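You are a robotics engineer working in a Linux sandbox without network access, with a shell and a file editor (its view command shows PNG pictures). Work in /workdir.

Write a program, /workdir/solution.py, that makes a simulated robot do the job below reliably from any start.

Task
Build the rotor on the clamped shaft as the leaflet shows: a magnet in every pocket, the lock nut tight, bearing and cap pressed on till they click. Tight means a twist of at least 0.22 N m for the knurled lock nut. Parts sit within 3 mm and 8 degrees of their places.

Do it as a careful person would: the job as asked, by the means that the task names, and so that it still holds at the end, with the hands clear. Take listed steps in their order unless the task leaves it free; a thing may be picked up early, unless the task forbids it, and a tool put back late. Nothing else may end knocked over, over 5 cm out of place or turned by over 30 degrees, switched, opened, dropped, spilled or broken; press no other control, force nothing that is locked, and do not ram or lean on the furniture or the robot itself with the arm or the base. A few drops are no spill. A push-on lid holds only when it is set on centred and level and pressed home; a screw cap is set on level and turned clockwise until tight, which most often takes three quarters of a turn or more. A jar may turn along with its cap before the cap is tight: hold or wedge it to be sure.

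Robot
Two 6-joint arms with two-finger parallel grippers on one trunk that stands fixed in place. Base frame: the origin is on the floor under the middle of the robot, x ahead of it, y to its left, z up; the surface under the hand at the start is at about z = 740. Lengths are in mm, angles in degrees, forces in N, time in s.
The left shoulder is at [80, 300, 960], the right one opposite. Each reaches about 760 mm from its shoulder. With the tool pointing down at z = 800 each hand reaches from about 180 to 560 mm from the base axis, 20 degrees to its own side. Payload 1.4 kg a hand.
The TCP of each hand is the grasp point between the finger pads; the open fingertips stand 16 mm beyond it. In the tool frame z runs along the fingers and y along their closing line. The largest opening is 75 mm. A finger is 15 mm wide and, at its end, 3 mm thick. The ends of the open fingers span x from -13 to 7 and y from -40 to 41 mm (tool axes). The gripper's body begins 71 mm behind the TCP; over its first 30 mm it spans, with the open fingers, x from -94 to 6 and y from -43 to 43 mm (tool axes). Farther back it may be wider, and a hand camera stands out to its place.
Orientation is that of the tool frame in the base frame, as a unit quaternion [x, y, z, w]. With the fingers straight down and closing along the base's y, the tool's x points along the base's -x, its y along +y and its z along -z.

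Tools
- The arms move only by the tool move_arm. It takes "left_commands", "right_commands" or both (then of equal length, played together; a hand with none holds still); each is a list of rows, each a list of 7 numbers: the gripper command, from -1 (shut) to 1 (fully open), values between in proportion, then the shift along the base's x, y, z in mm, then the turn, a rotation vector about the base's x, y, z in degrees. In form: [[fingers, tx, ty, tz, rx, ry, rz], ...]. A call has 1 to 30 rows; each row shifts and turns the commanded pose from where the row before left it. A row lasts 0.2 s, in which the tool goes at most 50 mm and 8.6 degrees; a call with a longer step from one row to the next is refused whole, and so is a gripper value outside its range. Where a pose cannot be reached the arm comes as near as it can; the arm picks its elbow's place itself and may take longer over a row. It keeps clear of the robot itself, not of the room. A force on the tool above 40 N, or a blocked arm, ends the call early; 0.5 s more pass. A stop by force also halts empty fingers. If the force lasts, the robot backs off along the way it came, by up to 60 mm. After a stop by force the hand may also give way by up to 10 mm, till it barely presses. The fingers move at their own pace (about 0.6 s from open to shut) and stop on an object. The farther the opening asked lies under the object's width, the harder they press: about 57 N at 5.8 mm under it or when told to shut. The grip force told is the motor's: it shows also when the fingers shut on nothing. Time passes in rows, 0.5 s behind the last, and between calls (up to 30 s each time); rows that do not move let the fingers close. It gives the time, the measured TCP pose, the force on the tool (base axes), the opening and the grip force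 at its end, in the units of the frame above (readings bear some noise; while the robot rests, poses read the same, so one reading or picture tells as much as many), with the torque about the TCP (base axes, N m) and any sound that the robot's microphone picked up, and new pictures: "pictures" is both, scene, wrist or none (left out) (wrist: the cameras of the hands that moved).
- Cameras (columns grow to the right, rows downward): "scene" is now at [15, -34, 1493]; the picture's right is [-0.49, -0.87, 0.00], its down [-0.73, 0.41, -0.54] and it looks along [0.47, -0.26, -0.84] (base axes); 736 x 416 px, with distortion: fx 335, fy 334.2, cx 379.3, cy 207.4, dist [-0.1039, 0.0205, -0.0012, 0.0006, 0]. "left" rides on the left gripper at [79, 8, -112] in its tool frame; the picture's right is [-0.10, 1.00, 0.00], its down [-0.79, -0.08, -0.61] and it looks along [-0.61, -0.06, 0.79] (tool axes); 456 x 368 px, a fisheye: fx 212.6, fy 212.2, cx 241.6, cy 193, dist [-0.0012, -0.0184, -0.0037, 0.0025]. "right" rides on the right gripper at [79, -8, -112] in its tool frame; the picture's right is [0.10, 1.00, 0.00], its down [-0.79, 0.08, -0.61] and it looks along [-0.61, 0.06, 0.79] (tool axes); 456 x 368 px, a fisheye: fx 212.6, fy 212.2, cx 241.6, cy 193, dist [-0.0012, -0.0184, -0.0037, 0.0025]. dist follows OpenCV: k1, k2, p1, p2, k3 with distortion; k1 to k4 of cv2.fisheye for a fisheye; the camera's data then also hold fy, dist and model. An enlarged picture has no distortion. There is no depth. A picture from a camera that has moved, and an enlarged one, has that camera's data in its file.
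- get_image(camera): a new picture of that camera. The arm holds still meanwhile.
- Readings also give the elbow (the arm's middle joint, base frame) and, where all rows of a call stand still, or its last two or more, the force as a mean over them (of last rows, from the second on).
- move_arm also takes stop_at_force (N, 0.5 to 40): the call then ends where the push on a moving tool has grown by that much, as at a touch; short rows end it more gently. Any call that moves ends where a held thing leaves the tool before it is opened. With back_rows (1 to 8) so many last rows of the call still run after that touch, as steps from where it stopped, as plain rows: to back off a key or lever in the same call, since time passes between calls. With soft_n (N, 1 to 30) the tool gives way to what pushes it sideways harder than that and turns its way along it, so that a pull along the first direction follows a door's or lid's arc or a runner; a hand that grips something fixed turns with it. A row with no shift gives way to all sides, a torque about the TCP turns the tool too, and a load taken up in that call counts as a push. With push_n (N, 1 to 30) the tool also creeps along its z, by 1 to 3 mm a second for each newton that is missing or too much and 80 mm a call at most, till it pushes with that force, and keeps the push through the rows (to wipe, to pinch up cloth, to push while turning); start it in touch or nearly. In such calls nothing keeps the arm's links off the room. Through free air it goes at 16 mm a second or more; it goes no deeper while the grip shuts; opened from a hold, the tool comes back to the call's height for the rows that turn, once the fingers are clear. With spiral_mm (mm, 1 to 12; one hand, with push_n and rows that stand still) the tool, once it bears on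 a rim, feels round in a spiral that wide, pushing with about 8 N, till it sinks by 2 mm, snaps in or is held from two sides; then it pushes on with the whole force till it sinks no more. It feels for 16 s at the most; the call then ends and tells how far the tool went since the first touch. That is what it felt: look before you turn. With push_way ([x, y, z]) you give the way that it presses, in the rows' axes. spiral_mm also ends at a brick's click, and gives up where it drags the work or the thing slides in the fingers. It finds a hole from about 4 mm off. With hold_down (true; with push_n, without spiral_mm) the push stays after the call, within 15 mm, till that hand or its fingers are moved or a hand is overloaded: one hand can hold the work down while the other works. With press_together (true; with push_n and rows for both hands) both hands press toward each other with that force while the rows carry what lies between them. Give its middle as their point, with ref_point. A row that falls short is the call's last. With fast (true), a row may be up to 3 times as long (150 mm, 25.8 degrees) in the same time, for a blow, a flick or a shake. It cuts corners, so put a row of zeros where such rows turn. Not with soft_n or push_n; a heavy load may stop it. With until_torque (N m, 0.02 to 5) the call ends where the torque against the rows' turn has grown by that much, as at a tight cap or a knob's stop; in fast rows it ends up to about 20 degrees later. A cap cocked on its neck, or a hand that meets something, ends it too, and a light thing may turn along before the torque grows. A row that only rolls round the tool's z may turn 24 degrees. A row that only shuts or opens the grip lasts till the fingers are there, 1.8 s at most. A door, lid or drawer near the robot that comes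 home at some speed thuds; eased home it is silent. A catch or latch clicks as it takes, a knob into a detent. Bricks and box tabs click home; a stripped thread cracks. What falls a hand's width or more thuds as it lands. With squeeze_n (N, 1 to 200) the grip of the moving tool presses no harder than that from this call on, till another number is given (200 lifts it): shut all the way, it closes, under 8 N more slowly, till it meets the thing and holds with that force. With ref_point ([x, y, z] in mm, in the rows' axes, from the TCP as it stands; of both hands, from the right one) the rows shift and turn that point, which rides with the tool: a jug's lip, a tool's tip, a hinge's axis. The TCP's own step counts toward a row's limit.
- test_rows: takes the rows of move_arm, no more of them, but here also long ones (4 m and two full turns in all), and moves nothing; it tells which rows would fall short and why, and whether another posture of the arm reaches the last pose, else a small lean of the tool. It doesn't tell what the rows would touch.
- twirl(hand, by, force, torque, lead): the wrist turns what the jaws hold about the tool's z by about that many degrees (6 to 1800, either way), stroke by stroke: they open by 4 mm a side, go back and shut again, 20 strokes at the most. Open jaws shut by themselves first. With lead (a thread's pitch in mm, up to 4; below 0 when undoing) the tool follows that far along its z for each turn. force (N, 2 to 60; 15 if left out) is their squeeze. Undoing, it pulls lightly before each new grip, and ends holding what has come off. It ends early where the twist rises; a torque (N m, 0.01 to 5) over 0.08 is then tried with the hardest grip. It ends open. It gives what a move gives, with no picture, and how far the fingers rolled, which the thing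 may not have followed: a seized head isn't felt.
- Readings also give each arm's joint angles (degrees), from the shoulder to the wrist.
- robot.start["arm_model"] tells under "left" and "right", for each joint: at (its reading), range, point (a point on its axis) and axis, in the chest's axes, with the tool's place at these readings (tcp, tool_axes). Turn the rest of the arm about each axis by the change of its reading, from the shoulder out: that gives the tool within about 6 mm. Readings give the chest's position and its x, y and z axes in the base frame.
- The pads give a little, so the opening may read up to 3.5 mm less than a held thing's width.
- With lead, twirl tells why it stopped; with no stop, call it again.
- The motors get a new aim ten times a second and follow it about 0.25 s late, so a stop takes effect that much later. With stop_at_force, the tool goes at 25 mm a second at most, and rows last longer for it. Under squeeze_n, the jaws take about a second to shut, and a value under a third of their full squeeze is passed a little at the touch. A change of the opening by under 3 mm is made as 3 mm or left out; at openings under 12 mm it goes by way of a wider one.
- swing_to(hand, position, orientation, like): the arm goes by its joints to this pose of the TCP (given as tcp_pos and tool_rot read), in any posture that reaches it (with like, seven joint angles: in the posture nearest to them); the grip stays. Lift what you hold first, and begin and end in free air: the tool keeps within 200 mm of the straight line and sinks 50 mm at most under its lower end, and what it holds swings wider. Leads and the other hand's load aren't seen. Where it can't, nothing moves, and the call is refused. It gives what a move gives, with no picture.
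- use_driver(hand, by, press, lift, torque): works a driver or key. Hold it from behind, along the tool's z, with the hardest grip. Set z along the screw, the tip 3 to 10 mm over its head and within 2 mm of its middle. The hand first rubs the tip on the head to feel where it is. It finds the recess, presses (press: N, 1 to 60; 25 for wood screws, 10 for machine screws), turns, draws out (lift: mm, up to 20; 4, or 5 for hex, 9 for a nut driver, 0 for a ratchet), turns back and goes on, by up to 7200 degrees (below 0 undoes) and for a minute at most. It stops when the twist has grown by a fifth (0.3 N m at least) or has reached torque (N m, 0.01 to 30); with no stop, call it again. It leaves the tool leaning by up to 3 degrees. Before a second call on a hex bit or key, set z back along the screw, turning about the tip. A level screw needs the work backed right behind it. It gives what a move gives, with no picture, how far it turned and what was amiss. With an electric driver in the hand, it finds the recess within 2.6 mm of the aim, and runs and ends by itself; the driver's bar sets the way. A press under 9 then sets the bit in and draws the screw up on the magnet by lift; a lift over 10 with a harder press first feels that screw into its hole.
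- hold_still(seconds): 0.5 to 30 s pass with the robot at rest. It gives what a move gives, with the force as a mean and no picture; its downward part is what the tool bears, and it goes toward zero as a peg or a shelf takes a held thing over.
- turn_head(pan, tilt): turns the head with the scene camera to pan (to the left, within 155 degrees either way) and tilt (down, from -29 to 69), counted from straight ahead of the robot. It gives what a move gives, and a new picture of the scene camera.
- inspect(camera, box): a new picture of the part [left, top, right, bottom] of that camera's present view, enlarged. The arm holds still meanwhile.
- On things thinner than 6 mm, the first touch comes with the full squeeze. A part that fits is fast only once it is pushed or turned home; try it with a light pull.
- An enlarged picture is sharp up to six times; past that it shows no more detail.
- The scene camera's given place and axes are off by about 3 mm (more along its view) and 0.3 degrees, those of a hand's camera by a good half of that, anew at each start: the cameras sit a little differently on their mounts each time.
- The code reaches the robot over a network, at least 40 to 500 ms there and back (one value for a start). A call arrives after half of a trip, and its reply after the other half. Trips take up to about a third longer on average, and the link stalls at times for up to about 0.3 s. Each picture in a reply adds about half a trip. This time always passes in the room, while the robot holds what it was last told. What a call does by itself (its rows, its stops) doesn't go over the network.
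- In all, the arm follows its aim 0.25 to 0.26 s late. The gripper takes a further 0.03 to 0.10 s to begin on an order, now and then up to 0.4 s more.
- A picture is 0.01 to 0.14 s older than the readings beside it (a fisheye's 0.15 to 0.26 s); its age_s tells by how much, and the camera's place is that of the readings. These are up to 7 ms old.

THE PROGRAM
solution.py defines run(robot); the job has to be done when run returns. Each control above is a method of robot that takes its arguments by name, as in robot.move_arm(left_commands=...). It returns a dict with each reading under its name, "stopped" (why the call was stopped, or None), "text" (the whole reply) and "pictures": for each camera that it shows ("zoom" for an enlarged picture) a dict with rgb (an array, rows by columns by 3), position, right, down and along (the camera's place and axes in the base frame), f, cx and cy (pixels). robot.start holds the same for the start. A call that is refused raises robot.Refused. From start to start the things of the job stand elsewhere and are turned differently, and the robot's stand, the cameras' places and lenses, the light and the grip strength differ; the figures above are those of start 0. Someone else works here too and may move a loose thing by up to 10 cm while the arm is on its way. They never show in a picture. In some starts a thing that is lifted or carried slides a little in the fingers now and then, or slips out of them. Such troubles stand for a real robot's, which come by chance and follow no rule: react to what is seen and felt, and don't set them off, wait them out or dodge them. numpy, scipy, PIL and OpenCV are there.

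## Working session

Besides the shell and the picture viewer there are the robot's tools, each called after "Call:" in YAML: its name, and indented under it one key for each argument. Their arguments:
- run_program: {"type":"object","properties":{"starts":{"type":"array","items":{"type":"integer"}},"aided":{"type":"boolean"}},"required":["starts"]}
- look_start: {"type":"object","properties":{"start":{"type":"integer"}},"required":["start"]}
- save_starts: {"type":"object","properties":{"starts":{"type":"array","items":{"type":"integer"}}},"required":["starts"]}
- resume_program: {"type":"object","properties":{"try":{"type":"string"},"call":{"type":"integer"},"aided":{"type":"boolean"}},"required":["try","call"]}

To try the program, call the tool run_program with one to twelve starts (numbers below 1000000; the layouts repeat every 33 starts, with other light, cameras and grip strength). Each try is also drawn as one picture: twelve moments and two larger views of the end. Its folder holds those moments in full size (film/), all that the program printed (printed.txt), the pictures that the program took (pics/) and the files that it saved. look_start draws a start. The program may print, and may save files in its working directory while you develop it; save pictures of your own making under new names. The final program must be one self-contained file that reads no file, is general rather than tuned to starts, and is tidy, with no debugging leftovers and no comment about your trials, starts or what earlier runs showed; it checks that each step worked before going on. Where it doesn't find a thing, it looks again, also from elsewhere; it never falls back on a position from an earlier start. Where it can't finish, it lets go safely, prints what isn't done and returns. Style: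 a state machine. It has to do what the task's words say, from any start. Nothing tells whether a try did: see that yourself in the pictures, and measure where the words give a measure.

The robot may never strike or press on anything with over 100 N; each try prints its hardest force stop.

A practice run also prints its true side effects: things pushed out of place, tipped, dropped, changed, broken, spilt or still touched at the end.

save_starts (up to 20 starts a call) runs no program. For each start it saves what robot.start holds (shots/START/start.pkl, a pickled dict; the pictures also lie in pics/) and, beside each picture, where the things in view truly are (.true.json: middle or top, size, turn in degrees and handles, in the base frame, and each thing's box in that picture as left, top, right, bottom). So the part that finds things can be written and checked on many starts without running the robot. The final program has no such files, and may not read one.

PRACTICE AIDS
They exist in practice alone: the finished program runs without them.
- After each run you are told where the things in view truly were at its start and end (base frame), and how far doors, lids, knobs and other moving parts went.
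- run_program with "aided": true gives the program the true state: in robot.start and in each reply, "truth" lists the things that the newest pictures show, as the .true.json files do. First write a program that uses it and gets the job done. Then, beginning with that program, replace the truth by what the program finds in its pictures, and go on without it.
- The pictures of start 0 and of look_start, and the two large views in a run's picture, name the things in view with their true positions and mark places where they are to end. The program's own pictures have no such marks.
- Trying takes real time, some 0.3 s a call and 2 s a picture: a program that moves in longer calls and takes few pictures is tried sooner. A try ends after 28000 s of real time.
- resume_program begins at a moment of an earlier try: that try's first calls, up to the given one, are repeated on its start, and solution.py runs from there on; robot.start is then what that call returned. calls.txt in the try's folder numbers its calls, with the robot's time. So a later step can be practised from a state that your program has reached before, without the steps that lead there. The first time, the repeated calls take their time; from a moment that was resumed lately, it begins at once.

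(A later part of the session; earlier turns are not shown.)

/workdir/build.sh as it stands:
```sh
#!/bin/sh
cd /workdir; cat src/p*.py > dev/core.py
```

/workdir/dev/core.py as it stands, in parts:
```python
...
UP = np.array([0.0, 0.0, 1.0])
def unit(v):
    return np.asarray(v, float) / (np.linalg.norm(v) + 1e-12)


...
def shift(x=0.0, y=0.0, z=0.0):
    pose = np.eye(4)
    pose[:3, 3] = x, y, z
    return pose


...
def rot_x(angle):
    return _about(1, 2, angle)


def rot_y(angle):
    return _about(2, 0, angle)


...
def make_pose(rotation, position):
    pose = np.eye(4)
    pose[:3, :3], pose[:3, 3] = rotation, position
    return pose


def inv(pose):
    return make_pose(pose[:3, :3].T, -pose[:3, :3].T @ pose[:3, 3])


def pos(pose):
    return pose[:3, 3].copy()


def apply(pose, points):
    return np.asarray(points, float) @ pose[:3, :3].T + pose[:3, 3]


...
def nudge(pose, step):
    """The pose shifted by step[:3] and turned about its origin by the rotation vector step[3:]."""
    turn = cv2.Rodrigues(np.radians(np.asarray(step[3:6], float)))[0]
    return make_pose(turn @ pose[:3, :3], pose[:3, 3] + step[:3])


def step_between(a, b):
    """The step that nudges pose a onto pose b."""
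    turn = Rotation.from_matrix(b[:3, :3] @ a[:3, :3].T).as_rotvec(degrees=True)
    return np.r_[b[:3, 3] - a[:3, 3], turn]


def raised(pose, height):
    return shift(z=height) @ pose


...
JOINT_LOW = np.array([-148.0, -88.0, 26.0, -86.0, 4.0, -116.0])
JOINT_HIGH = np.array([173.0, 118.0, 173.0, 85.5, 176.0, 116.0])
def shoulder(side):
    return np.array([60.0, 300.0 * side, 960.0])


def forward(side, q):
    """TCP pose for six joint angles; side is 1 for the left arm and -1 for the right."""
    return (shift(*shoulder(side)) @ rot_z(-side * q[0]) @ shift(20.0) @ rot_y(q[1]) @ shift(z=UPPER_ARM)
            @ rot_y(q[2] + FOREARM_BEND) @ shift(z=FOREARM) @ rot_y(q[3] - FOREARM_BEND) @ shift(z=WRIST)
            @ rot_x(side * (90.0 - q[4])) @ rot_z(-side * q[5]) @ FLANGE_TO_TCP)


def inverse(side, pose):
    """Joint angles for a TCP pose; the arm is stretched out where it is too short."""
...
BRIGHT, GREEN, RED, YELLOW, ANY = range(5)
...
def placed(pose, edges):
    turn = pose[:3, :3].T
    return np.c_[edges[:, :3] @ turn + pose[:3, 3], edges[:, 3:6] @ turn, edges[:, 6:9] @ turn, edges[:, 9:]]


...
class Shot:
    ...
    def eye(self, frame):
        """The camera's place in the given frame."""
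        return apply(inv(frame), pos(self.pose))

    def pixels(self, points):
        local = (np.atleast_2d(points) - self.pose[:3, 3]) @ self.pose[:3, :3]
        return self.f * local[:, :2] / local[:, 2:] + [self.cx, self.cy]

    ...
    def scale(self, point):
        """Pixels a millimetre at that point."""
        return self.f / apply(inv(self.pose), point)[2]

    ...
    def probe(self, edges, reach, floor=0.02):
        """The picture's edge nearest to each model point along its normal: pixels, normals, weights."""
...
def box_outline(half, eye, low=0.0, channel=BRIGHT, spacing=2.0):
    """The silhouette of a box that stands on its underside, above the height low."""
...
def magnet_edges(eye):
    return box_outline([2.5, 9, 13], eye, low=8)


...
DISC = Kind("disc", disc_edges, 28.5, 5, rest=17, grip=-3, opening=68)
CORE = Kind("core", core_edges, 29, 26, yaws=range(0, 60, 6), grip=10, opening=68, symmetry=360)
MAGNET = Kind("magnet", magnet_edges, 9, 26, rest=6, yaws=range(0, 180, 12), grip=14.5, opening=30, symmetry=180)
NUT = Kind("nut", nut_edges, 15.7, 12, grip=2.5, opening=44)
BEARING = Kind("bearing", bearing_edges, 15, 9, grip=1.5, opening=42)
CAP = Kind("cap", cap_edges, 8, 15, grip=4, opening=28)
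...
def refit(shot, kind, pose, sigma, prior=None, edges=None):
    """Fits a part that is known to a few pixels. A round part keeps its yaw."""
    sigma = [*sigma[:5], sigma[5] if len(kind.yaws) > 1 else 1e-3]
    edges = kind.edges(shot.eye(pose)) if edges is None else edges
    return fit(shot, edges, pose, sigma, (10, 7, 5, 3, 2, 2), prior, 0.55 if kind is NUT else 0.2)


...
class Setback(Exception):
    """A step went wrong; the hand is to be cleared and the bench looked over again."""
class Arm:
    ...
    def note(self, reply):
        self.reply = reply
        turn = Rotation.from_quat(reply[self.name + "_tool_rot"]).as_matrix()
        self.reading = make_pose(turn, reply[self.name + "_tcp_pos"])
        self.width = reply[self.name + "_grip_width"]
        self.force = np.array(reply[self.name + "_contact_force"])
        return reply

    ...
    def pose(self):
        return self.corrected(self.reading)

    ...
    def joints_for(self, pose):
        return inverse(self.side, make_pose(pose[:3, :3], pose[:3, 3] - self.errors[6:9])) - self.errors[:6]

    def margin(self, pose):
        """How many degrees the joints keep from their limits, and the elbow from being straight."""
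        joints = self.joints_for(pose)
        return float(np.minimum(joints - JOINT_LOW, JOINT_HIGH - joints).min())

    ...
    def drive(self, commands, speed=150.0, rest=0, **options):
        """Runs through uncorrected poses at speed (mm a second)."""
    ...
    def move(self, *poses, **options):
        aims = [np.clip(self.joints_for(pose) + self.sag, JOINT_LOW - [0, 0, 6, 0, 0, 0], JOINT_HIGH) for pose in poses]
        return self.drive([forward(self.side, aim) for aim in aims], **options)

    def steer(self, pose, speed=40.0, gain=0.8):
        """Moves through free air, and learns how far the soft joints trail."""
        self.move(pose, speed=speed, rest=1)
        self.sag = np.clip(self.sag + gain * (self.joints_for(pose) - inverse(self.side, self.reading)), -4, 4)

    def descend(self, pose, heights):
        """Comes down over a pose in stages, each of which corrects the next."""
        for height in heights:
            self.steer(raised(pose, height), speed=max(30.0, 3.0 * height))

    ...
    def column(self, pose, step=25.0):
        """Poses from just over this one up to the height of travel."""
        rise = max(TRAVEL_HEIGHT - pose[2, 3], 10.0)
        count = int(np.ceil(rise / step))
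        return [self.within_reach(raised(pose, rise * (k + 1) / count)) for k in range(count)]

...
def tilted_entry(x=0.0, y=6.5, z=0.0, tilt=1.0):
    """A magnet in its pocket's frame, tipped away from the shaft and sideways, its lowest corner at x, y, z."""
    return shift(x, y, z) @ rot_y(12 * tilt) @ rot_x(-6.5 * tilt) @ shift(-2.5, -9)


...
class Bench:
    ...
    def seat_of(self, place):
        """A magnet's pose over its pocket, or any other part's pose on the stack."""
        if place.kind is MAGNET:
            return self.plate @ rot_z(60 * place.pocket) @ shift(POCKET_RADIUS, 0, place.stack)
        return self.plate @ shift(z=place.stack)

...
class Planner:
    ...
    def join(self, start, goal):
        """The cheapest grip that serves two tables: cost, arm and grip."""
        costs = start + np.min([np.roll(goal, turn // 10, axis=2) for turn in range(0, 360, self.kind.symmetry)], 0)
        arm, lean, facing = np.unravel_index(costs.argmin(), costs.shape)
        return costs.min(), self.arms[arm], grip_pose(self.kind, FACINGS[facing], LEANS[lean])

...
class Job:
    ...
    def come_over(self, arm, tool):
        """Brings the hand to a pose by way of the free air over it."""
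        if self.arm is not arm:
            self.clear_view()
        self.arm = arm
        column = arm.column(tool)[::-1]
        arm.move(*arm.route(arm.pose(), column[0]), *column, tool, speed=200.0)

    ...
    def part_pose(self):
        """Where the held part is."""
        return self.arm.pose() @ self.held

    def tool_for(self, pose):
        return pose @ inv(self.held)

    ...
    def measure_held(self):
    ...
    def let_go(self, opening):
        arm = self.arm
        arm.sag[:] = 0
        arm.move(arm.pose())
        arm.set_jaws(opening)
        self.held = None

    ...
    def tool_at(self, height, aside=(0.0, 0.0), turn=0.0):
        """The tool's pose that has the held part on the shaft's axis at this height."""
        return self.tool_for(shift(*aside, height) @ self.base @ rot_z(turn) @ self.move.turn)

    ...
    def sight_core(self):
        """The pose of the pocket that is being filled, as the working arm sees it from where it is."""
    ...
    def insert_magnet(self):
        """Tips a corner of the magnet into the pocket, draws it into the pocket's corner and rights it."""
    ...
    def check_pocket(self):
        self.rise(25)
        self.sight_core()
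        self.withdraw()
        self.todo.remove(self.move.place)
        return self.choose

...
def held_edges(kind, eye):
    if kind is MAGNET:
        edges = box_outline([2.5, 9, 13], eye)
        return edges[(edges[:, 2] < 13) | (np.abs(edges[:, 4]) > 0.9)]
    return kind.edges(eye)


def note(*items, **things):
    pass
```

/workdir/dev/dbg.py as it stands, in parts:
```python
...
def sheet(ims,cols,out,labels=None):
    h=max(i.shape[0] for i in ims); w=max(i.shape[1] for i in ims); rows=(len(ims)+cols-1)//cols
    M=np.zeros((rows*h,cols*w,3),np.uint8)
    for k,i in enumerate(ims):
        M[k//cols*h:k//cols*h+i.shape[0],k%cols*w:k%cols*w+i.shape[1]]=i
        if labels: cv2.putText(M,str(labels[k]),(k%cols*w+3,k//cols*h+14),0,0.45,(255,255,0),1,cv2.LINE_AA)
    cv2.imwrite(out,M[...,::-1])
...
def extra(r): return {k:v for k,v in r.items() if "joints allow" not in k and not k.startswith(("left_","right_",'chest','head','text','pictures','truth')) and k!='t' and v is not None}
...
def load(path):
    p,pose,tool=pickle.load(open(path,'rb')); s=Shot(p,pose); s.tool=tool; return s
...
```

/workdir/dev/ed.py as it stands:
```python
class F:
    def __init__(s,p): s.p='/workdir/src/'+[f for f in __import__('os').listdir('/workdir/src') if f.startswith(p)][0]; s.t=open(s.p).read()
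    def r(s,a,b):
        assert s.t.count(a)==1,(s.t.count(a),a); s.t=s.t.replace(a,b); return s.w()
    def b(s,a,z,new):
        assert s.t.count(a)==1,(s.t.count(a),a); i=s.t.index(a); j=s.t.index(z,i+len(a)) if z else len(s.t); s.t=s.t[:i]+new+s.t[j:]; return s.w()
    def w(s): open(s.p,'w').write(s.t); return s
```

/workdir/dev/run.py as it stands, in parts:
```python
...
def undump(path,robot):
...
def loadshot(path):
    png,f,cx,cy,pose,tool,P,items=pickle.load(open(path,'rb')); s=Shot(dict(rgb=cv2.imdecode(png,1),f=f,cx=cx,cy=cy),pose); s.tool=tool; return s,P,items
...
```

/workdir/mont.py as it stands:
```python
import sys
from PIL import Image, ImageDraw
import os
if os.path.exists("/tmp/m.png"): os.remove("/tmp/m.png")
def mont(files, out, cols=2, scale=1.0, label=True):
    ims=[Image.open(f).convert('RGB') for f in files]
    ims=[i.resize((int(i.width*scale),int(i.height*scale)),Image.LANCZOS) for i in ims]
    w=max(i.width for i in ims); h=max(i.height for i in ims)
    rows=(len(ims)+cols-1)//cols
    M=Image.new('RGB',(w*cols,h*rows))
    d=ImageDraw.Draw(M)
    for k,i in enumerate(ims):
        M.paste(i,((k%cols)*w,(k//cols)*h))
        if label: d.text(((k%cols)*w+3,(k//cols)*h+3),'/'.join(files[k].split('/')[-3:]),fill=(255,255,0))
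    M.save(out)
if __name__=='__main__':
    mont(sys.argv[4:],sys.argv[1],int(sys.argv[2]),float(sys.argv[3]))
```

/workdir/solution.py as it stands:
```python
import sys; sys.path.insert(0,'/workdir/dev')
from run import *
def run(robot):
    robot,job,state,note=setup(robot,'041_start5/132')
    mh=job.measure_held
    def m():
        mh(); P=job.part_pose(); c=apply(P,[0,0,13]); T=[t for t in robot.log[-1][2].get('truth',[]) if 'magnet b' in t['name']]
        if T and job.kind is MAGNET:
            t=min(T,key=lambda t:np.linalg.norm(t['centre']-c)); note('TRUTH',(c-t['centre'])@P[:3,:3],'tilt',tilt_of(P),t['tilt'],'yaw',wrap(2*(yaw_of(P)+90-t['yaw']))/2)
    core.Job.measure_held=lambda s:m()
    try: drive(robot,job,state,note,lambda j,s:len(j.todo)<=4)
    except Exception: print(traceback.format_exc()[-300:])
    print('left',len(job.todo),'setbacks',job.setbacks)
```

View /tmp/m.png

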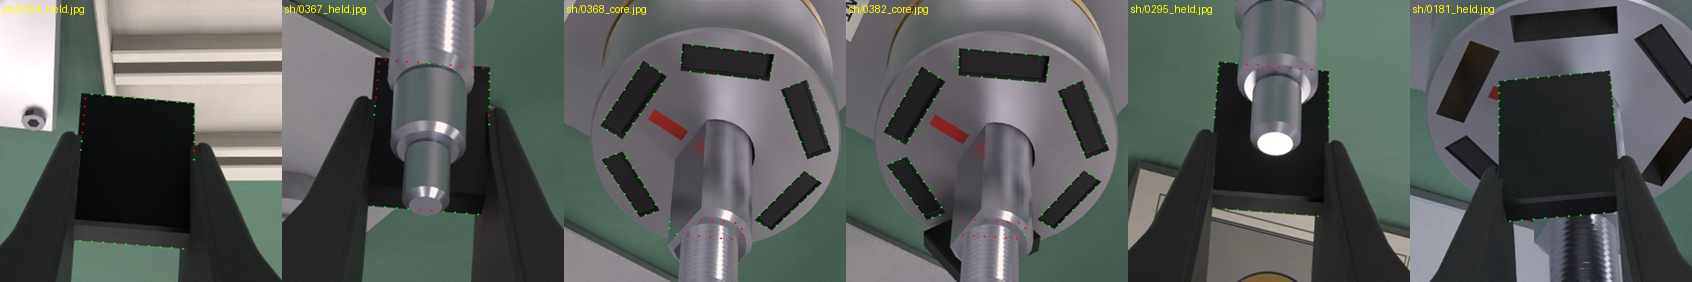

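```bash
cd /workdir/dev; cp core.py core_old.py; python3 - <<'E'
from ed import F
f=F('p2')
f.r('''        smooth = cv2.GaussianBlur(self.rgb.astype(np.float32), (0, 0), 0.7)
        r, g, b = np.log(smooth + 12).transpose(2, 0, 1)
        self.channels = np.stack([np.log(smooth.mean(2) + 25), 2.5 * (g - 0.7 * r - 0.3 * b),
                                  1.5 * (r - g), 0.6 * (r + g) - 1.2 * b], -1)
''','''        smooth = cv2.GaussianBlur(self.rgb.astype(np.float32), (0, 0), 0.7)
        self.levels = np.dstack([smooth + 12, smooth.mean(2) + 25])
        self.channels = np.log(self.levels) @ CHANNEL_MIX
''')
f.r('''BRIGHT, GREEN, RED, YELLOW, ANY = range(5)
''','''BRIGHT, GREEN, RED, YELLOW, ANY = range(5)
CHANNEL_MIX = np.float32([[0, 0, 0, 1], [-1.75, 2.5, -0.75, 0], [1.5, -1.5, 0, 0], [0.6, 0.6, -1.2, 0]]).T
''')
f.r("profile = profile + cv2.remap(self.channels,","profile = profile + cv2.remap(self.levels,")
f.r('''        slopes, offsets = (profile[:, 4:] - profile[:, :-4]) / 2, offsets[2:-2]
''','''        slopes = (profile[:, 4:] - profile[:, :-4]) / (2 * profile.mean(1, keepdims=True)) @ CHANNEL_MIX
        offsets = offsets[2:-2]
''')
E
../build.sh; cat > t_held.py <<'E'
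from run import *
import glob
import core_old
rows=[]
for p in sorted(glob.glob('/workdir/runs/04[12]*/sh/*held.pk')):
    s,P,items=loadshot(p); N=[l for l in open(p.split('/sh/')[0]+'/notes.txt') if ' plan ' in l and int(l.split()[0])<=int(p.split('/')[-1][:4])]
    if not N or N[-1].split()[2]!='magnet' or float(items[1])<0.95: continue
    d=[float(x) for x in items[2].replace('[','').replace(']','').replace('y','').replace('t','').replace(',',' ').split()]
    if abs(d[4])<2: continue
    G=P@inv(shift(*d[:3])@rot_y(d[4])@rot_x(-d[5])); sg=np.sign(s.eye(G)[0]); E=held_edges(MAGNET,s.eye(G))
    m=refit(s,MAGNET,P,[30,30,30,20,40,20],G,E); D=inv(G)@m.pose
    def fitdim(hy,hz):
        E=box_outline([2.5,hy,hz],s.eye(G)); E=E[(E[:,2]<13)|(np.abs(E[:,4])>.9)]; m=refit(s,MAGNET,P,[30,30,30,20,40,20],G,E); D=inv(G)@m.pose; return [D[0,3]*sg,D[2,3],np.degrees(D[0,2])*sg]
    rows.append([d[0]*sg,d[2],d[4]*sg,D[0,3]*sg,D[2,3],np.degrees(D[0,2])*sg,m.share,*fitdim(8.9,13),*fitdim(9,12.8)])
rows=np.array(rows); print(len(rows)); print(np.median(rows,0)); print(rows.std(0))
# stiffness
job,_=undump('/workdir/runs/041_start5/st/132.pkl',None); L=pickle.load(open('/workdir/runs/036_start14/log.pkl','rb'))
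def jac(side,q): T=forward(side,q); return np.stack([step_between(T,forward(side,q+1e-3*e))/1e-3 for e in np.eye(6)],1)
X=[];Y=[]
for run,st in (('036_start14','035_start14/st/444'),('039_start14','035_start14/st/444'),('042_start5','041_start5/st/132')):
    job,_=undump('/workdir/runs/%s.pkl'%st,None); C=job.arms[1].command
    for n,kw,r in pickle.load(open('/workdir/runs/%s/log.pkl'%run,'rb')):
        if 'right_commands' not in kw: continue
        if 'push_n' in kw: break
        for row in kw['right_commands']: C=nudge(C,np.array(row[1:]))
        R=make_pose(Rotation.from_quat(r['right_tool_rot']).as_matrix(),r['right_tcp_pos']); q=inverse(-1,R); J=jac(-1,q)
        tau=-(J[:3].T@r['right_contact_force']/1000*57.3+J[3:].T@r['right_wrist_torque']); X.append(inverse(-1,C)-q); Y.append(tau)
X=np.array(X);Y=np.array(Y); ok=np.abs(X).max(1)<8
for j in range(6): k=np.polyfit(X[ok,j],Y[ok,j],1); print(j,k,np.std(Y[ok,j]-np.polyval(k,X[ok,j])).round(2),X[ok,j].min().round(1),X[ok,j].max().round(1))
E
python3 t_held.py
```

```text
25
[0.   1.7  3.9  0.42 2.17 4.03 1.   1.5  3.45 4.96 0.55 2.29 2.97]
[0.64 1.06 0.62 0.61 1.08 0.71 0.01 0.66 1.06 0.9  0.61 1.08 0.45]
0 [ 0.62 -0.13] 0.27 -0.7 0.8
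1 [ 1.27 -0.43] 0.93 -1.2 5.7
2 [0.48 0.35] 0.88 -4.7 3.2
3 [ 0.12 -0.04] 0.52 -7.3 4.0
4 [ 0.07 -0.01] 0.11 -0.6 1.6
5 [ 0.09 -0.01] 0.07 -0.6 1.0
```

```bash
cd /workdir/dev; python3 - <<'E'
from run import *
ims=[]
for p in ('041_start5/sh/0144_held','042_start5/sh/0178_held','041_start4/sh/0198_held'):
    s,P,_=loadshot('/workdir/runs/%s.pk'%p); im=(255*(s.rgb/255.)**.45).astype(np.uint8)[90:430,80:380]; ims.append(cv2.resize(im,None,fx=1.6,fy=1.6,interpolation=cv2.INTER_CUBIC))
sheet(ims,3,'/tmp/m.png')
E
```

```text
(no output)
```

View /tmp/m.png

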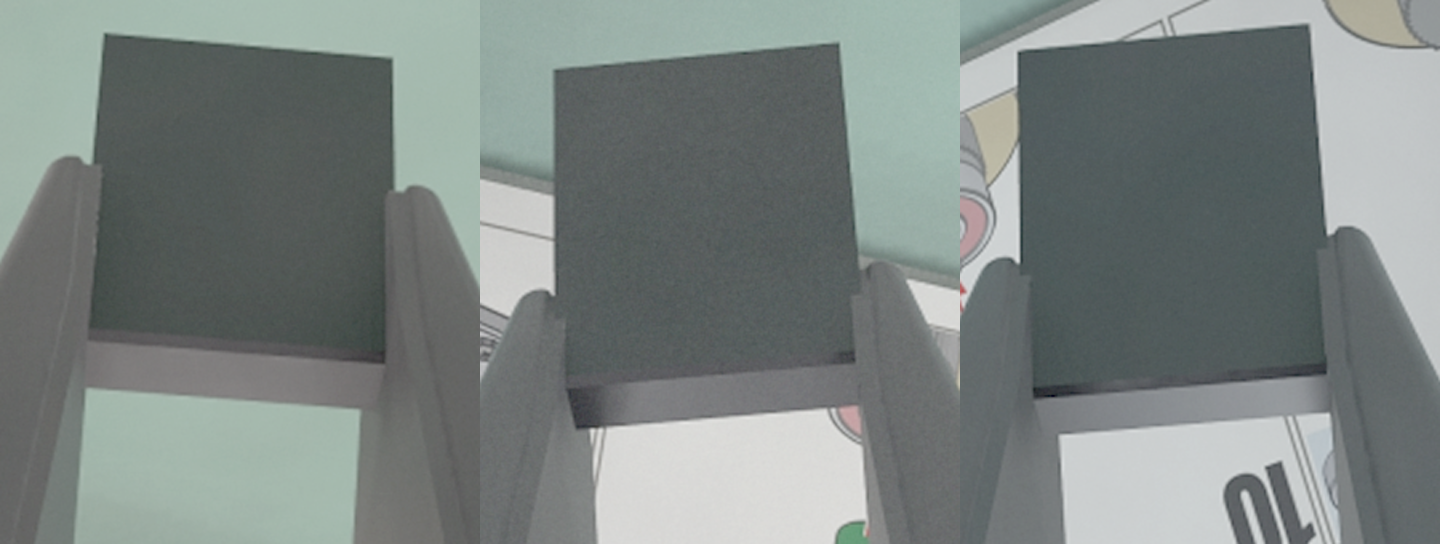

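```bash
cd /workdir/dev; python3 - <<'E'
s=open('t_held.py').read()
s=s[:s.index("    def fitdim")]+'''    def fitdim(c,hz=13):
        E=box_outline([2.5,9,hz],s.eye(G)); E=E[(E[:,2]<13)|(np.abs(E[:,4])>.9)]; L=np.abs(E[:,4])>.9; E[L,2]+=np.where(E[L,2]>13,-c,c); m=refit(s,MAGNET,P,[30,30,30,20,40,20],G,E); D=inv(G)@m.pose
        E=box_outline([2.5,9,hz],s.eye(G)); E=E[(E[:,2]<13)|(np.abs(E[:,4])>.9)]; E[L,0]-=np.sign(E[L,0])*c; m=refit(s,MAGNET,P,[30,30,30,20,40,20],G,E); D=inv(G)@m.pose; return [D[0,3]*sg,D[2,3],np.degrees(D[0,2])*sg]
    rows.append([np.degrees(np.arctan2(abs(s.eye(G)[0]),s.eye(G)[2]-13)),*fitdim(.6),*fitdim(1.),*fitdim(1.,12.9),*fitdim(.8,12.75)])
rows=np.array(rows); o=np.argsort(rows[:,0])
for g in np.array_split(o,3): print(np.median(rows[g],0))
print(rows.std(0))
'''
open('t_held.py','w').write(s)
E
python3 t_held.py
```

```text
[39.71  0.29  2.03  0.16  0.56  1.84 -1.95  0.8   1.64 -2.22  0.58  1.92  0.27]
[47.83  1.06  1.86  0.71  1.4   1.67 -1.54  1.47  1.76 -2.19  1.25  1.8  -1.99]
[53.44  0.83  1.85  1.53  1.08  1.68 -0.98  1.18  1.77 -1.9   1.12  1.73 -1.73]
[5.7  0.64 1.06 0.55 0.66 1.03 0.44 0.7  0.99 1.9  0.71 1.   2.38]
```

```bash
cd /workdir/dev; python3 - <<'E'
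from ed import F
f=F('p3')
f.r('''def magnet_edges(eye):
    return box_outline([2.5, 9, 13], eye, low=8)
''','''def magnet_edges(eye, low=8.0):
    """A magnet's silhouette; its long edges are chamfered."""
    edges = box_outline([2.5, 9, 13], eye, low)
    edges[np.abs(edges[:, 4]) > 0.9, 0] *= 1.8 / 2.5
    return edges
''')
f=F('p7')
f.r("edges = box_outline([2.5, 9, 13], eye)\n","edges = magnet_edges(eye, 0.0)\n")
E
../build.sh; cat > t_dim2.py <<'E'
from run import *
import glob
K={k.name:k for k in (DISC,CORE,MAGNET,NUT,BEARING,CAP)}; out={}
for p in sorted(glob.glob('/workdir/runs/0[34]*/sh/*see.pk')):
    s,P,items=loadshot(p); k=K[items[1]]
    if float(items[2])<.5: continue
    E=k.edges(s.eye(P)); m=refit(s,k,P,[8,8,8,.5,.5,3],P,E)
    found,nrm,w=s.probe(placed(m.pose,E),3); res=((found-s.pixels(apply(m.pose,E[:,:3])))*nrm).sum(1)/s.scale(pos(P))
    groups=[np.median(res[(w>0)&(np.abs(E[:,2]-z)<.01)&(np.abs(np.hypot(E[:,0],E[:,1])-r)<.01)]) for r,z in sorted({(round(np.hypot(e[0],e[1]),2),round(e[2],2)) for e in E})] if k in(DISC,BEARING,CAP,NUT) else []
    out.setdefault(k.name,[]).append([float(items[2]),m.share,P[2,3]-740-k.rest,m.pose[2,3]-740-k.rest,*groups])
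for k,v in out.items(): print(k,len(v),np.nanmedian(v,0),np.nanstd(v,0)[:4])
E
python3 t_dim2.py 2>&1 | grep -v -i warn
```

```text
nut 2 [ 1.    1.   -0.65 -0.16  0.06 -0.06  0.23  0.23  0.27 -0.06] [0.   0.   0.19 0.06]
bearing 4 [ 0.92  0.85  0.62  0.4  -0.03  0.08 -0.01 -0.03 -0.08 -0.13] [0.02 0.04 0.25 0.25]
cap 2 [ 0.95  1.   -2.2  -1.77  0.01 -0.01 -0.02 -0.02  0.03  0.02] [0.03 0.   0.23 0.28]
disc 12 [ 0.91  0.93  0.96  0.95  0.11  0.01 -0.01 -0.01] [0.05 0.03 0.85 0.81]
core 20 [1.   1.   0.53 0.68] [0.01 0.01 0.88 0.83]
magnet 68 [ 0.94  0.99 -2.72 -1.57] [0.05 0.05 3.67 3.7 ]
```

```bash
cd /workdir/dev; python3 - <<'E'
from ed import F
f=F('p5')
f.r('''ERROR_SIZES =''','''STIFFNESS = np.array([1400.0, 1400.0, 1400.0, 175.0, 175.0, 175.0])  # N mm a degree
STICKING = 0.35  # degrees by which friction keeps a joint off its aim
ERROR_SIZES =''')
f.b('    def move(self, *poses, **options):','    def steer(','''    def move(self, *poses, lead=0.0, **options):
        """Runs through poses; the joints are aimed lead degrees beyond them."""
        aims = [self.joints_for(pose) + self.sag + lead for pose in poses]
        return self.drive([forward(self.side, np.clip(aim, JOINT_LOW - [0, 0, 6, 0, 0, 0], JOINT_HIGH))
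                           for aim in aims], **options)

    def press(self, pose, point, force, **options):
        """Makes the soft joints push with a force at a point of the tool frame, while the tool is kept at pose."""
        joints = self.joints_for(pose)
        ends = [apply(forward(self.side, joints + change), point) for change in np.vstack([np.eye(6), -np.eye(6)])]
        lead = np.degrees((np.array(ends[:6]) - ends[6:]) / 2 @ force) / STIFFNESS
        return self.move(pose, lead=lead + STICKING * np.tanh(lead / 0.2), speed=25.0, **options)

''')
f=F('p6')
f.r("def tilted_entry(x=0.0, y=6.5,","def tilted_entry(x=0.8, y=6.5,")
f=F('p7')
f.b('    def insert_magnet(self):','    def check_pocket(','''    def insert_magnet(self):
        """Tips a corner of the magnet into the pocket, draws it into the pocket's corner and rights it."""
        arm, turn = self.arm, self.move.turn
        goal = self.bench.seat_of(self.move.place) @ turn
        self.come_over(arm, self.tool_for(raised(goal, 22)))
        for _ in range(3):
            arm.steer(self.tool_for(raised(goal, 18)))
            self.measure_held()
            pocket = self.sight_core()
            arm.descend(self.tool_for(pocket @ tilted_entry() @ turn), (12, 7, 3))
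            note("over", apply(inv(pocket) @ self.part_pose() @ inv(turn), [2.5, 9, 0]))
            for x, y, tilt, force in MAGNET_ENTRY:
                arm.press(self.tool_for(pocket @ tilted_entry(x, y, 0, tilt) @ turn),
                          apply(self.held @ inv(turn), [2.5 * tilt, 9 * tilt, 0]), pocket[:3, :3] @ force)
                corner = apply(inv(pocket) @ self.part_pose() @ inv(turn), [2.5, 9, 0])
                note("push", tilt, force, corner, arm.force @ pocket[:3, :3])
                if tilt == 0 and corner[2] < -6.5:
                    arm.move(self.tool_for(raised(pocket, -13) @ turn), speed=20.0)
                    note("in", _, inv(pocket @ turn) @ self.part_pose())
                    self.let_go(27)
                    return self.check_pocket
                if np.abs(corner[:2] - [2.5, 9]).max() > 5:
                    break
            arm.move(self.tool_for(raised(pocket, 4) @ turn), self.tool_for(raised(pocket, 15) @ turn), speed=30.0)
        raise Setback("the magnet does not go into its pocket")

''')
f.r('''TIGHT = 0.6
''','''TIGHT = 0.6
# Where the magnet's leading corner is aimed in the pocket, how far the magnet is tipped, and the force on it.
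MAGNET_ENTRY = [(0.8, 6.5, 1, (0, 0, -3)), (2.5, 9, 1, (1.5, 1, -3)), (2.5, 9, 1, (2.5, 2.5, -3)),
                (2.5, 9, 0.5, (1.5, 2.5, -3)), (2.5, 9, 0, (0, 2, -4)), (2.5, 9, 0, (-2, -2, -4)),
                (2.5, 9, 0, (2, -2, -4)), (2.5, 9, 0, (-2, 2.5, -4)), (2.5, 9, 0, (0, 0, -4))]
''')
f.r('''        for depth in range(10, 121, 10):
            clicked = "heard" in arm.move(self.tool_at(seat - depth), speed=25.0, rest=1)
            note("press", depth,''','''        for force in range(4, 37, 4):
            clicked = "heard" in arm.press(self.tool_at(seat), pos(self.held), -force * UP, rest=1)
            note("press", force,''')
E
cd /workdir; ./build.sh; sed -i "s/len(j.todo)<=4/len(j.todo)<=11/" solution.py
```

```text
(no output)
```

Call:
resume_program:
  try: "041_start5"
  call: 132
  aided: true

```text
start 5: the program ran to its end; ended at 426 s after 100 calls; force stops 0; side effects: ro magnet4 is still touched; picture: runs/043_start5/film.png
truly, at the start (base frame, mm): balance disc middle [521.0, -267.0, 759.0], turned -90.0 degrees; rotor core middle [313.0, -110.0, 753.0], turned -64.0 degrees; magnet block middle [381.0, 150.0, 759.0], turned -81.0 degrees; magnet block middle [388.0, 105.0, 759.0], turned -81.0 degrees; magnet block middle [395.0, 60.0, 759.0], turned -81.0 degrees; magnet block middle [403.0, 14.0, 759.0], turned -81.0 degrees; magnet block middle [435.0, 159.0, 759.0], turned -81.0 degrees; magnet block middle [443.0, 114.0, 759.0], turned -81.0 degrees; balance disc middle [521.0, -362.0, 759.0], turned -90.0 degrees; rotor core middle [390.0, -429.0, 756.0], turned -120.0 degrees; magnet block middle [450.0, 68.0, 759.0], turned -81.0 degrees; magnet block middle [457.0, 23.0, 759.0], turned -81.0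 degrees; magnet block middle [490.0, 168.0, 759.0], turned -81.0 degrees; magnet block middle [497.0, 122.0, 759.0], turned -81.0 degrees; magnet block middle [504.0, 77.0, 759.0], turned -81.0 degrees; magnet block middle [511.0, 32.0, 759.0], turned -81.0 degrees
truly, at the end (base frame, mm): balance disc middle [455.0, -80.0, 787.0], turned -66.0 degrees; rotor core middle [455.0, -80.0, 802.0], turned -85.0 degrees; magnet block middle [445.0, -100.0, 802.0], turned -25.0 degrees; magnet block middle [395.0, 59.0, 759.0], turned -81.0 degrees; magnet block middle [402.0, 14.0, 759.0], turned -81.0 degrees; magnet block middle [434.0, -85.0, 844.0], turned -85.0 degrees; balance disc middle [521.0, -362.0, 759.0], turned -90.0 degrees; rotor core middle [390.0, -429.0, 756.0], turned -120.0 degrees; magnet block middle [449.0, 68.0, 759.0], turned -81.0 degrees; magnet block middle [464.0, -60.0, 802.0], turned -25.0 degrees; magnet block middle [441.0, -62.0, 802.0], turned -143.0 degrees; magnet block middle [511.0, 32.0, 759.0], turned -81.0 degrees; knurled lock nut middle [529.0, -501.0, 749.0], turned -177.0 degrees; red-sealed bearing middle [268.0, -266.0, 744.0], turned -131.0 degrees; encoder cap middle [597.0, -397.0, 747.0], turned 85.0 degrees; magnet holder middle [446.0, 91.0, 747.0], turned -81.0 degrees
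left 14 setbacks 1
```

```bash
cd /workdir; grep -E "TRUTH|SETB" runs/043*/notes.txt | cut -c1-100 | head -14 | awk '{printf "%s | ",$0}' | sed 's/TRUTH//g;s/  */ /g'; echo; grep -E "== insert| over | push | in " runs/043*/notes.txt | cut -c1-90 | sed 's/  */ /g' | head -50
```

```text
144 [ 0.05 -0.87 2.72] tilt 8.34 8 yaw -0.43 | 147 [-3.9 -1.2 1.39] tilt 1.02 1 yaw 0.12 | 176 [ 0.4 -1.27 -1.3 ] tilt 0.95 1 yaw 0.36 | 179 [ 2.18 -2.6 0.16] tilt 0.63 1 yaw -0.40 | 206 [ 0.3 -0.63 -0.24] tilt 1.20 1 yaw 0.36 | 209 [ 0.15 -1.41 1.19] tilt 0.09 0 yaw 0.08 | 217 [ 0.66 -1.45 0.58] tilt 0.72 1 yaw 0.33 | 226 [-1.21 -2.23 -0.19] tilt 0.61 0 yaw -0.18 | 232 SETBACK the magnet does not go into its pocket | 
144 == insert_magnet 16
151 over [-0.05 7.17 3.83]
152 push 1 (0, 0, -3) [ 4.6 5.14 -2.15] [-0.1 0.75 4.4 ]
153 push 1 (1.5, 1, -3) [ 6.37 8.14 -2.48] [-2.93 -0.52 1.29]
154 push 1 (2.5, 2.5, -3) [ 6.64 11.59 -3.06] [-2.2 -2.4 0.99]
155 push 0.50 (1.5, 2.5, -3) [ 5.24 12.29 -4.06] [ 0.43 -3.78 -0.11]
156 push 0 (0, 2, -4) [ 4.68 12.41 -7.69] [-2.21 -0.56 -0.51]
157 in 0 [-0.4 -0.0 -9.6 y0.1 t-0.4,-0.5]
176 == insert_magnet 15
183 over [0.84 7.12 6.3 ]
184 push 1 (0, 0, -3) [ 5.25 7.9 -8.46] [2.55 0.26 0.61]
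185 push 1 (1.5, 1, -3) [ 4.85 11.19 -8.11] [-3.57 -1.27 1.88]
186 push 1 (2.5, 2.5, -3) [ 5.45 13.37 -9.08] [-2.96 -3.45 1.69]
187 push 0.50 (1.5, 2.5, -3) [ 5.43 13.06 -9.53] [ 1.72 -1.59 -0.69]
188 push 0 (0, 2, -4) [ 4.45 13.23 -14.07] [ 0.77 -1.57 0.41]
189 in 0 [-1.6 0.2 -14.2 y0.3 t0.5,-0.0]
206 == insert_magnet 14
213 over [0.02 7.96 7.11]
214 push 1 (0, 0, -3) [ 1.72 3.88 -2.25] [ 1.62 -3.96 2.52]
221 over [1.54 5.27 1.52]
222 push 1 (0, 0, -3) [ 3.98 4.15 -1.72] [ 2.51 -5.16 2.22]
223 push 1 (1.5, 1, -3) [ 8.54 7.77 -2.52] [-0.63 -2.35 1.21]
230 over [1.12 6.79 5.14]
231 push 1 (0, 0, -3) [ 1.94 3.47 -2.27] [ 2.97 -4.39 3.33]
```

```bash
cd /workdir/dev; cat > t_k.py <<'E'
from run import *
def jac(side,q): T=forward(side,q); return np.stack([step_between(T,forward(side,q+1e-3*e))/1e-3 for e in np.eye(6)],1)
for run,st,lo,hi in (('036_start14','035_start14/st/444',451,466),('043_start5','041_start5/st/132',211,224)):
    job,_=undump('/workdir/runs/%s.pkl'%st,None); C=job.arms[1].command; n0=int(st.split('/')[-1])
    for i,(n,kw,r) in enumerate(pickle.load(open('/workdir/runs/%s/log.pkl'%run,'rb'))):
        if 'right_commands' not in kw: continue
        for row in kw['right_commands']: C=nudge(C,np.array(row[1:]))
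        R=make_pose(Rotation.from_quat(r['right_tool_rot']).as_matrix(),r['right_tcp_pos']); q=inverse(-1,R); J=jac(-1,q)
        tau=-(J[:3].T@r['right_contact_force']/1000*57.3+J[3:].T@r['right_wrist_torque'])
        if lo<=n0+i+1<=hi: print(n0+i+1,inverse(-1,C)-q,tau,q.round(0) if n0+i+1 in(lo,) else '',str(extra(r))[:80])
E
python3 t_k.py | sed 's/  */ /g'
```

```text
451 [ 0.04 0.29 -0.72 0.06 0.56 0.17] [0.01 0.06 0.06 0.03 0.02 0.01] [ 35. 44. 60. 64. 102. 54.] {}
453 [-0.01 0.36 0.11 -0.74 0.5 0.29] [ 0.32 0.49 0.15 -0.15 -0.1 0.05] {}
454 [-0.01 0.68 0.87 -1.65 0.5 0.32] [-0.07 1.97 1.29 0.21 0.04 -0.04] {}
457 [-0.02 1.62 1.31 -2.54 0.49 0.23] [ 0.22 3.47 1.95 0.02 -0.1 0.03] {}
458 [-0.04 2.19 2.47 -4.12 0.48 0.22] [-0.14 5.1 2.99 0.15 0.06 -0.02] {}
461 [-0.05 3.07 3.02 -5.12 0.42 0.38] [-0.37 5.63 3.06 -0.15 0.11 0. ] {}
462 [ 0.08 4.41 2.82 -5.67 0.35 0.45] [ 0.14 8.4 4.78 0.02 -0.09 -0.01] {}
463 [-0.15 5.48 3.14 -6.58 0.33 0.5 ] [ 0.08 8.92 4.2 -0.86 -0.05 0.14] {}
466 [-0.15 1.04 0.23 -1.04 0.34 0.46] [-0.17 -0.55 -1.03 -0.83 0.05 0.13] {}
```

```bash
cd /workdir; cd dev; python3 - <<'E'
from ed import F
f=F('p5')
f.b('STIFFNESS = np.array','ERROR_SIZES =','''GIVE = 2.8  # mm by which the soft arm gives for each newton
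STICKING = 3.0  # mm by which friction keeps it off its aim
''')
f.b('    def move(self, *poses, lead=0.0, **options):','    def steer(','''    def move(self, *poses, beyond=(0.0, 0.0, 0.0), **options):
        """Runs through poses, aiming beyond them by a shift."""
        commands = []
        for pose in poses:
            aim = np.maximum(self.joints_for(pose) + self.sag, [-999, -999, JOINT_LOW[2] - 9, -999, -999, -999])
            command = shift(*beyond) @ forward(self.side, aim)
            tipped = self.tipped(command, range(-12, 13), lambda other: spare_angle(inverse(self.side, other), 6) > 0)
            commands.append(forward(self.side, np.clip(aim, JOINT_LOW, JOINT_HIGH)) if tipped is None else tipped)
        return self.drive(commands, **options)

    def press(self, pose, force, **options):
        """Pushes with about this force where the tool is held back at pose."""
        force = np.asarray(force, float)
        return self.move(pose, beyond=GIVE * force + STICKING * np.tanh(force), speed=25.0, **options)

''')
f.b('    def within_reach(self, pose):','    def column(','''    def tipped(self, pose, tips, will_do):
        """The pose, tipped towards or away from the shoulder as little as it takes; or None."""
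        axis = unit(np.cross(pos(pose) - shoulder(self.side), UP))
        poses = (nudge(pose, np.r_[0, 0, 0, tip * axis]) for tip in sorted(tips, key=abs))
        return next(filter(will_do, poses), None)

    def within_reach(self, pose):
        return self.tipped(pose, range(-32, 49, 4), lambda other: self.margin(other) > 1)

''')
f.r('''        joints = self.joints_for(pose)
        return float(np.minimum(joints - JOINT_LOW, JOINT_HIGH - joints).min())
''','''        return spare_angle(self.joints_for(pose))
''')
f.r('''        """How many degrees the joints keep from their limits, and the elbow from being straight."""
''','')
f.r('''            aim = np.maximum(self.joints_for(pose) + self.sag, [-999, -999, JOINT_LOW[2] - 9, -999, -999, -999])
''','''            aim = self.joints_for(pose) + self.sag
''')
f=F('p1')
f.r('''def forward(side, q):''','''def spare_angle(joints, straighter=0.0):
    """How many degrees the joints keep from their limits, and the elbow from being nearly straight."""
    return float(np.minimum(joints - JOINT_LOW + [0, 0, straighter, 0, 0, 0], JOINT_HIGH - joints).min())


def forward(side, q):''')
f=F('p7')
f.r('''                arm.press(self.tool_for(pocket @ tilted_entry(x, y, 0, tilt) @ turn),
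                          apply(self.held @ inv(turn), [2.5 * tilt, 9 * tilt, 0]), pocket[:3, :3] @ force)
''','''                arm.press(self.tool_for(pocket @ tilted_entry(x, y, 0, tilt) @ turn), pocket[:3, :3] @ force)
''')
f.r("arm.press(self.tool_at(seat), pos(self.held), -force * UP, rest=1)","arm.press(self.tool_at(seat), -force * UP, rest=1)")
f.r("> 5:\n                    break","> 6:\n                    break")
f.b("MAGNET_ENTRY = [","\n\nclass Job",'''MAGNET_ENTRY = [(0.8, 6.5, 1, (0, 0, -3)), (2.5, 9, 1, (1, 1, -3)), (2.5, 9, 1, (2, 2, -3)),
                (2.5, 9, 0.5, (1, 2, -3)), (2.5, 9, 0, (0, 1.5, -3.5)), (2.5, 9, 0, (0, 0, -4)),
                (2.5, 9, 0, (-2, -2, -3)), (2.5, 9, 0, (2, -2, -3)), (2.5, 9, 0, (-2, 2.5, -3)),
                (2.5, 9, 0, (0, 0, -4))]
''')
E
cd /workdir; ./build.sh; sed -i "s/len(j.todo)<=11/len(j.todo)<=4/" solution.py
```

```text
(no output)
```

Call:
resume_program:
  try: "041_start5"
  call: 132

```text
start 5: the program ran to its end; ended at 366 s after 75 calls; force stops 0; side effects: ro magnet10 is still touched; picture: runs/044_start5/film.png
truly, at the start (base frame, mm): balance disc middle [521.0, -267.0, 759.0], turned -90.0 degrees; rotor core middle [313.0, -110.0, 753.0], turned -64.0 degrees; magnet block middle [381.0, 150.0, 759.0], turned -81.0 degrees; magnet block middle [388.0, 105.0, 759.0], turned -81.0 degrees; magnet block middle [395.0, 60.0, 759.0], turned -81.0 degrees; magnet block middle [403.0, 14.0, 759.0], turned -81.0 degrees; magnet block middle [435.0, 159.0, 759.0], turned -81.0 degrees; magnet block middle [443.0, 114.0, 759.0], turned -81.0 degrees; balance disc middle [521.0, -362.0, 759.0], turned -90.0 degrees; rotor core middle [390.0, -429.0, 756.0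], turned -120.0 degrees; magnet block middle [450.0, 68.0, 759.0], turned -81.0 degrees; magnet block middle [457.0, 23.0, 759.0], turned -81.0 degrees; magnet block middle [490.0, 168.0, 759.0], turned -81.0 degrees; magnet block middle [497.0, 122.0, 759.0], turned -81.0 degrees; magnet block middle [504.0, 77.0, 759.0], turned -81.0 degrees; magnet block middle [511.0, 32.0, 759.0], turned -81.0 degrees
truly, at the end (base frame, mm): balance disc middle [455.0, -80.0, 787.0], turned -70.0 degrees; rotor core middle [455.0, -80.0, 802.0], turned -89.0 degrees; magnet block middle [381.0, 150.0, 759.0], turned -81.0 degrees; magnet block middle [445.0, -100.0, 802.0], turned -29.0 degrees; magnet block middle [395.0, 60.0, 759.0], turned -81.0 degrees; magnet block middle [403.0, 14.0, 759.0], turned -81.0 degrees; magnet block middle [435.0, 159.0, 759.0], turned -81.0 degrees; magnet block middle [442.0, 114.0, 759.0], turned -81.0 degrees; balance disc middle [521.0, -362.0, 759.0], turned -90.0 degrees; rotor core middle [390.0, -429.0, 756.0], turned -120.0 degrees; magnet block middle [450.0, 68.0, 759.0], turned -81.0 degrees; magnet block middle [466.0, -60.0, 802.0], turned -28.0 degrees; magnet block middle [497.0, 122.0, 759.0], turned -81.0 degrees; magnet block middle [444.0, -65.0, 844.0], turned -149.0 degrees; magnet block middle [511.0, 32.0, 759.0], turned -81.0 degrees; knurled lock nut middle [529.0, -501.0, 749.0], turned -177.0 degrees
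left 15 setbacks 1
```

```bash
cd /workdir; cat > dev/mag.py <<'E'
import sys,re
for p in sys.argv[1:]:
    out=[]
    for l in open(p+'/notes.txt'):
        w=l.split(); v=[[float(x) for x in g.split()] for g in re.findall(r'\[([-\d. e]+)\]',l)]
        if w[1]=='carry': pk=w[3]
        if w[1]=='over' and v: out.append('\n%s pk%s o%.0f,%.0f,%.0f'%(w[0],pk,*v[0]))
        if w[1]=='push': out.append('%.0f,%.0f,%.0f'%tuple(v[0]))
        if w[1]=='in': out.append('IN')
        if w[1]=='SETBACK': out.append('\n'+l.strip()[:110])
    print(p,' '.join(out))
E
python3 dev/mag.py runs/044*
```

```text
runs/044_start5 
151 pk1 o1,6,3 -0,7,-2 4,10,-4 4,11,-5 4,10,-6 3,10,-8 IN 
183 pk5 o0,7,8 -2,6,-1 -2,7,-0 -2,8,-0 0,11,-2 -2,11,-2 -2,9,-2 -6,5,-2 
197 pk5 o2,7,3 -5,5,-0 
205 pk5 o-0,6,4 -4,5,-0 
207 SETBACK the magnet does not go into its pocket
```

```bash
cd /workdir/runs/044_start5; awk '($1>=176&&$1<=186)||($1>=194&&$1<=198)' log.txt | cut -c1-250 | sed 's/move_ //;s/g-1.00 //'; grep -E "plan| held | core " notes.txt | tail -9 | cut -c1-140; python3 ../../mont.py /tmp/m.png 4 0.7 sh/0179_held.jpg sh/0180_core.jpg $(ls film/* | tail -2)
```

```text
177 t335 l n20 [-57.6, -142.0, -66.9, 1.5, -0.9, -69.0]  p[442.7, -66.8, 878.6] F[1.3, -1.1, 0.9] T[0.04, -0.01, 0.04] w16.8 
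178 t336 l n2 [0.1, -0.1, -4.0, -0.0, -0.0, -0.0]  p[440.9, -65.5, 871.8] F[0.2, -0.2, -0.9] T[0.03, -0.02, -0.02] w16.8 
181 t338 l n5 [-5.4, 1.6, -4.7, -7.7, -11.7, 1.9]  p[436.3, -63.6, 868.0] F[1.1, -1.6, 0.7] T[0.0, 0.03, -0.04] w16.8 
182 t339 l n2 [-0.4, -0.6, -5.7, 0.1, -0.1, 0.4]  p[435.5, -64.4, 863.8] F[0.0, -0.7, -0.7] T[-0.01, -0.03, 0.0] w16.8 
183 t340 l n2 [0.3, -0.0, -5.4, 0.2, 0.3, -0.1]  p[435.3, -64.7, 863.4] F[-0.2, 0.5, 0.1] T[-0.01, -0.02, 0.01] w16.8 
184 t342 l n4 [0.5, 0.1, -18.6, 0.2, 0.3, 0.1]  p[437.3, -66.3, 854.5] F[0.7, -0.8, 2.4] T[0.03, 0.06, -0.05] w16.8 
185 t342 l n2 [-9.5, 2.0, -0.1, -0.0, 0.0, 0.0]  p[435.6, -66.8, 854.6] F[1.2, -0.1, 3.4] T[0.02, 0.06, -0.03] w16.8 
186 t343 l n1 [-4.2, 1.7, -0.0, 0.0, 0.0, 0.0]  p[434.6, -66.8, 854.8] F[2.9, -1.5, 3.0] T[0.02, 0.05, -0.04] w16.8 
195 t353 l n5 [-3.5, 2.9, -5.0, -7.3, -11.6, 2.1]  p[436.3, -62.8, 860.6] F[-0.8, -0.8, 0.2] T[0.0, 0.01, 0.01] w16.8 
196 t354 l n2 [0.3, -0.8, -0.3, -0.4, -0.5, 0.4]  p[436.9, -63.1, 861.1] F[0.8, -1.4, -0.6] T[0.04, 0.04, 0.01] w16.8 
197 t355 l n2 [-0.1, -0.7, -3.7, -0.1, -0.1, 0.0]  p[435.8, -62.7, 857.7] F[1.0, -1.4, -0.6] T[0.01, 0.01, 0.0] w16.8 
198 t356 l n3 [0.8, -1.1, -14.6, -0.1, -0.1, 0.0]  p[440.7, -67.8, 854.4] F[0.7, -0.3, 1.0] T[0.04, -0.01, 0.02] w16.8 
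161 core 0.69 [0.3 0.7 0.2 y1.2 t0.1,0.1]
162 plan magnet 3.90 left [-3.4 0.0 32.2 y180.0 t19.6,0.0] [502.5 73.0 746.0 y9.2 t-0.0,0.0] 5 False
176 held 1.00 [0.3 0.0 1.6 y-0.2 t-0.3,-0.5]
179 held 1.00 [0.1 -0.0 -0.2 y0.1 t-0.0,-0.1]
180 core 0.77 [1.4 0.9 0.9 y1.4 t0.1,-0.3]
193 held 0.97 [-0.1 -0.0 0.1 y-0.2 t-0.1,0.1]
194 core 0.78 [0.5 0.2 0.3 y1.5 t0.1,-0.3]
201 held 0.97 [-0.0 0.0 0.1 y-0.0 t0.1,0.0]
202 core 0.81 [0.2 -0.6 0.4 y1.6 t0.1,-0.3]
```

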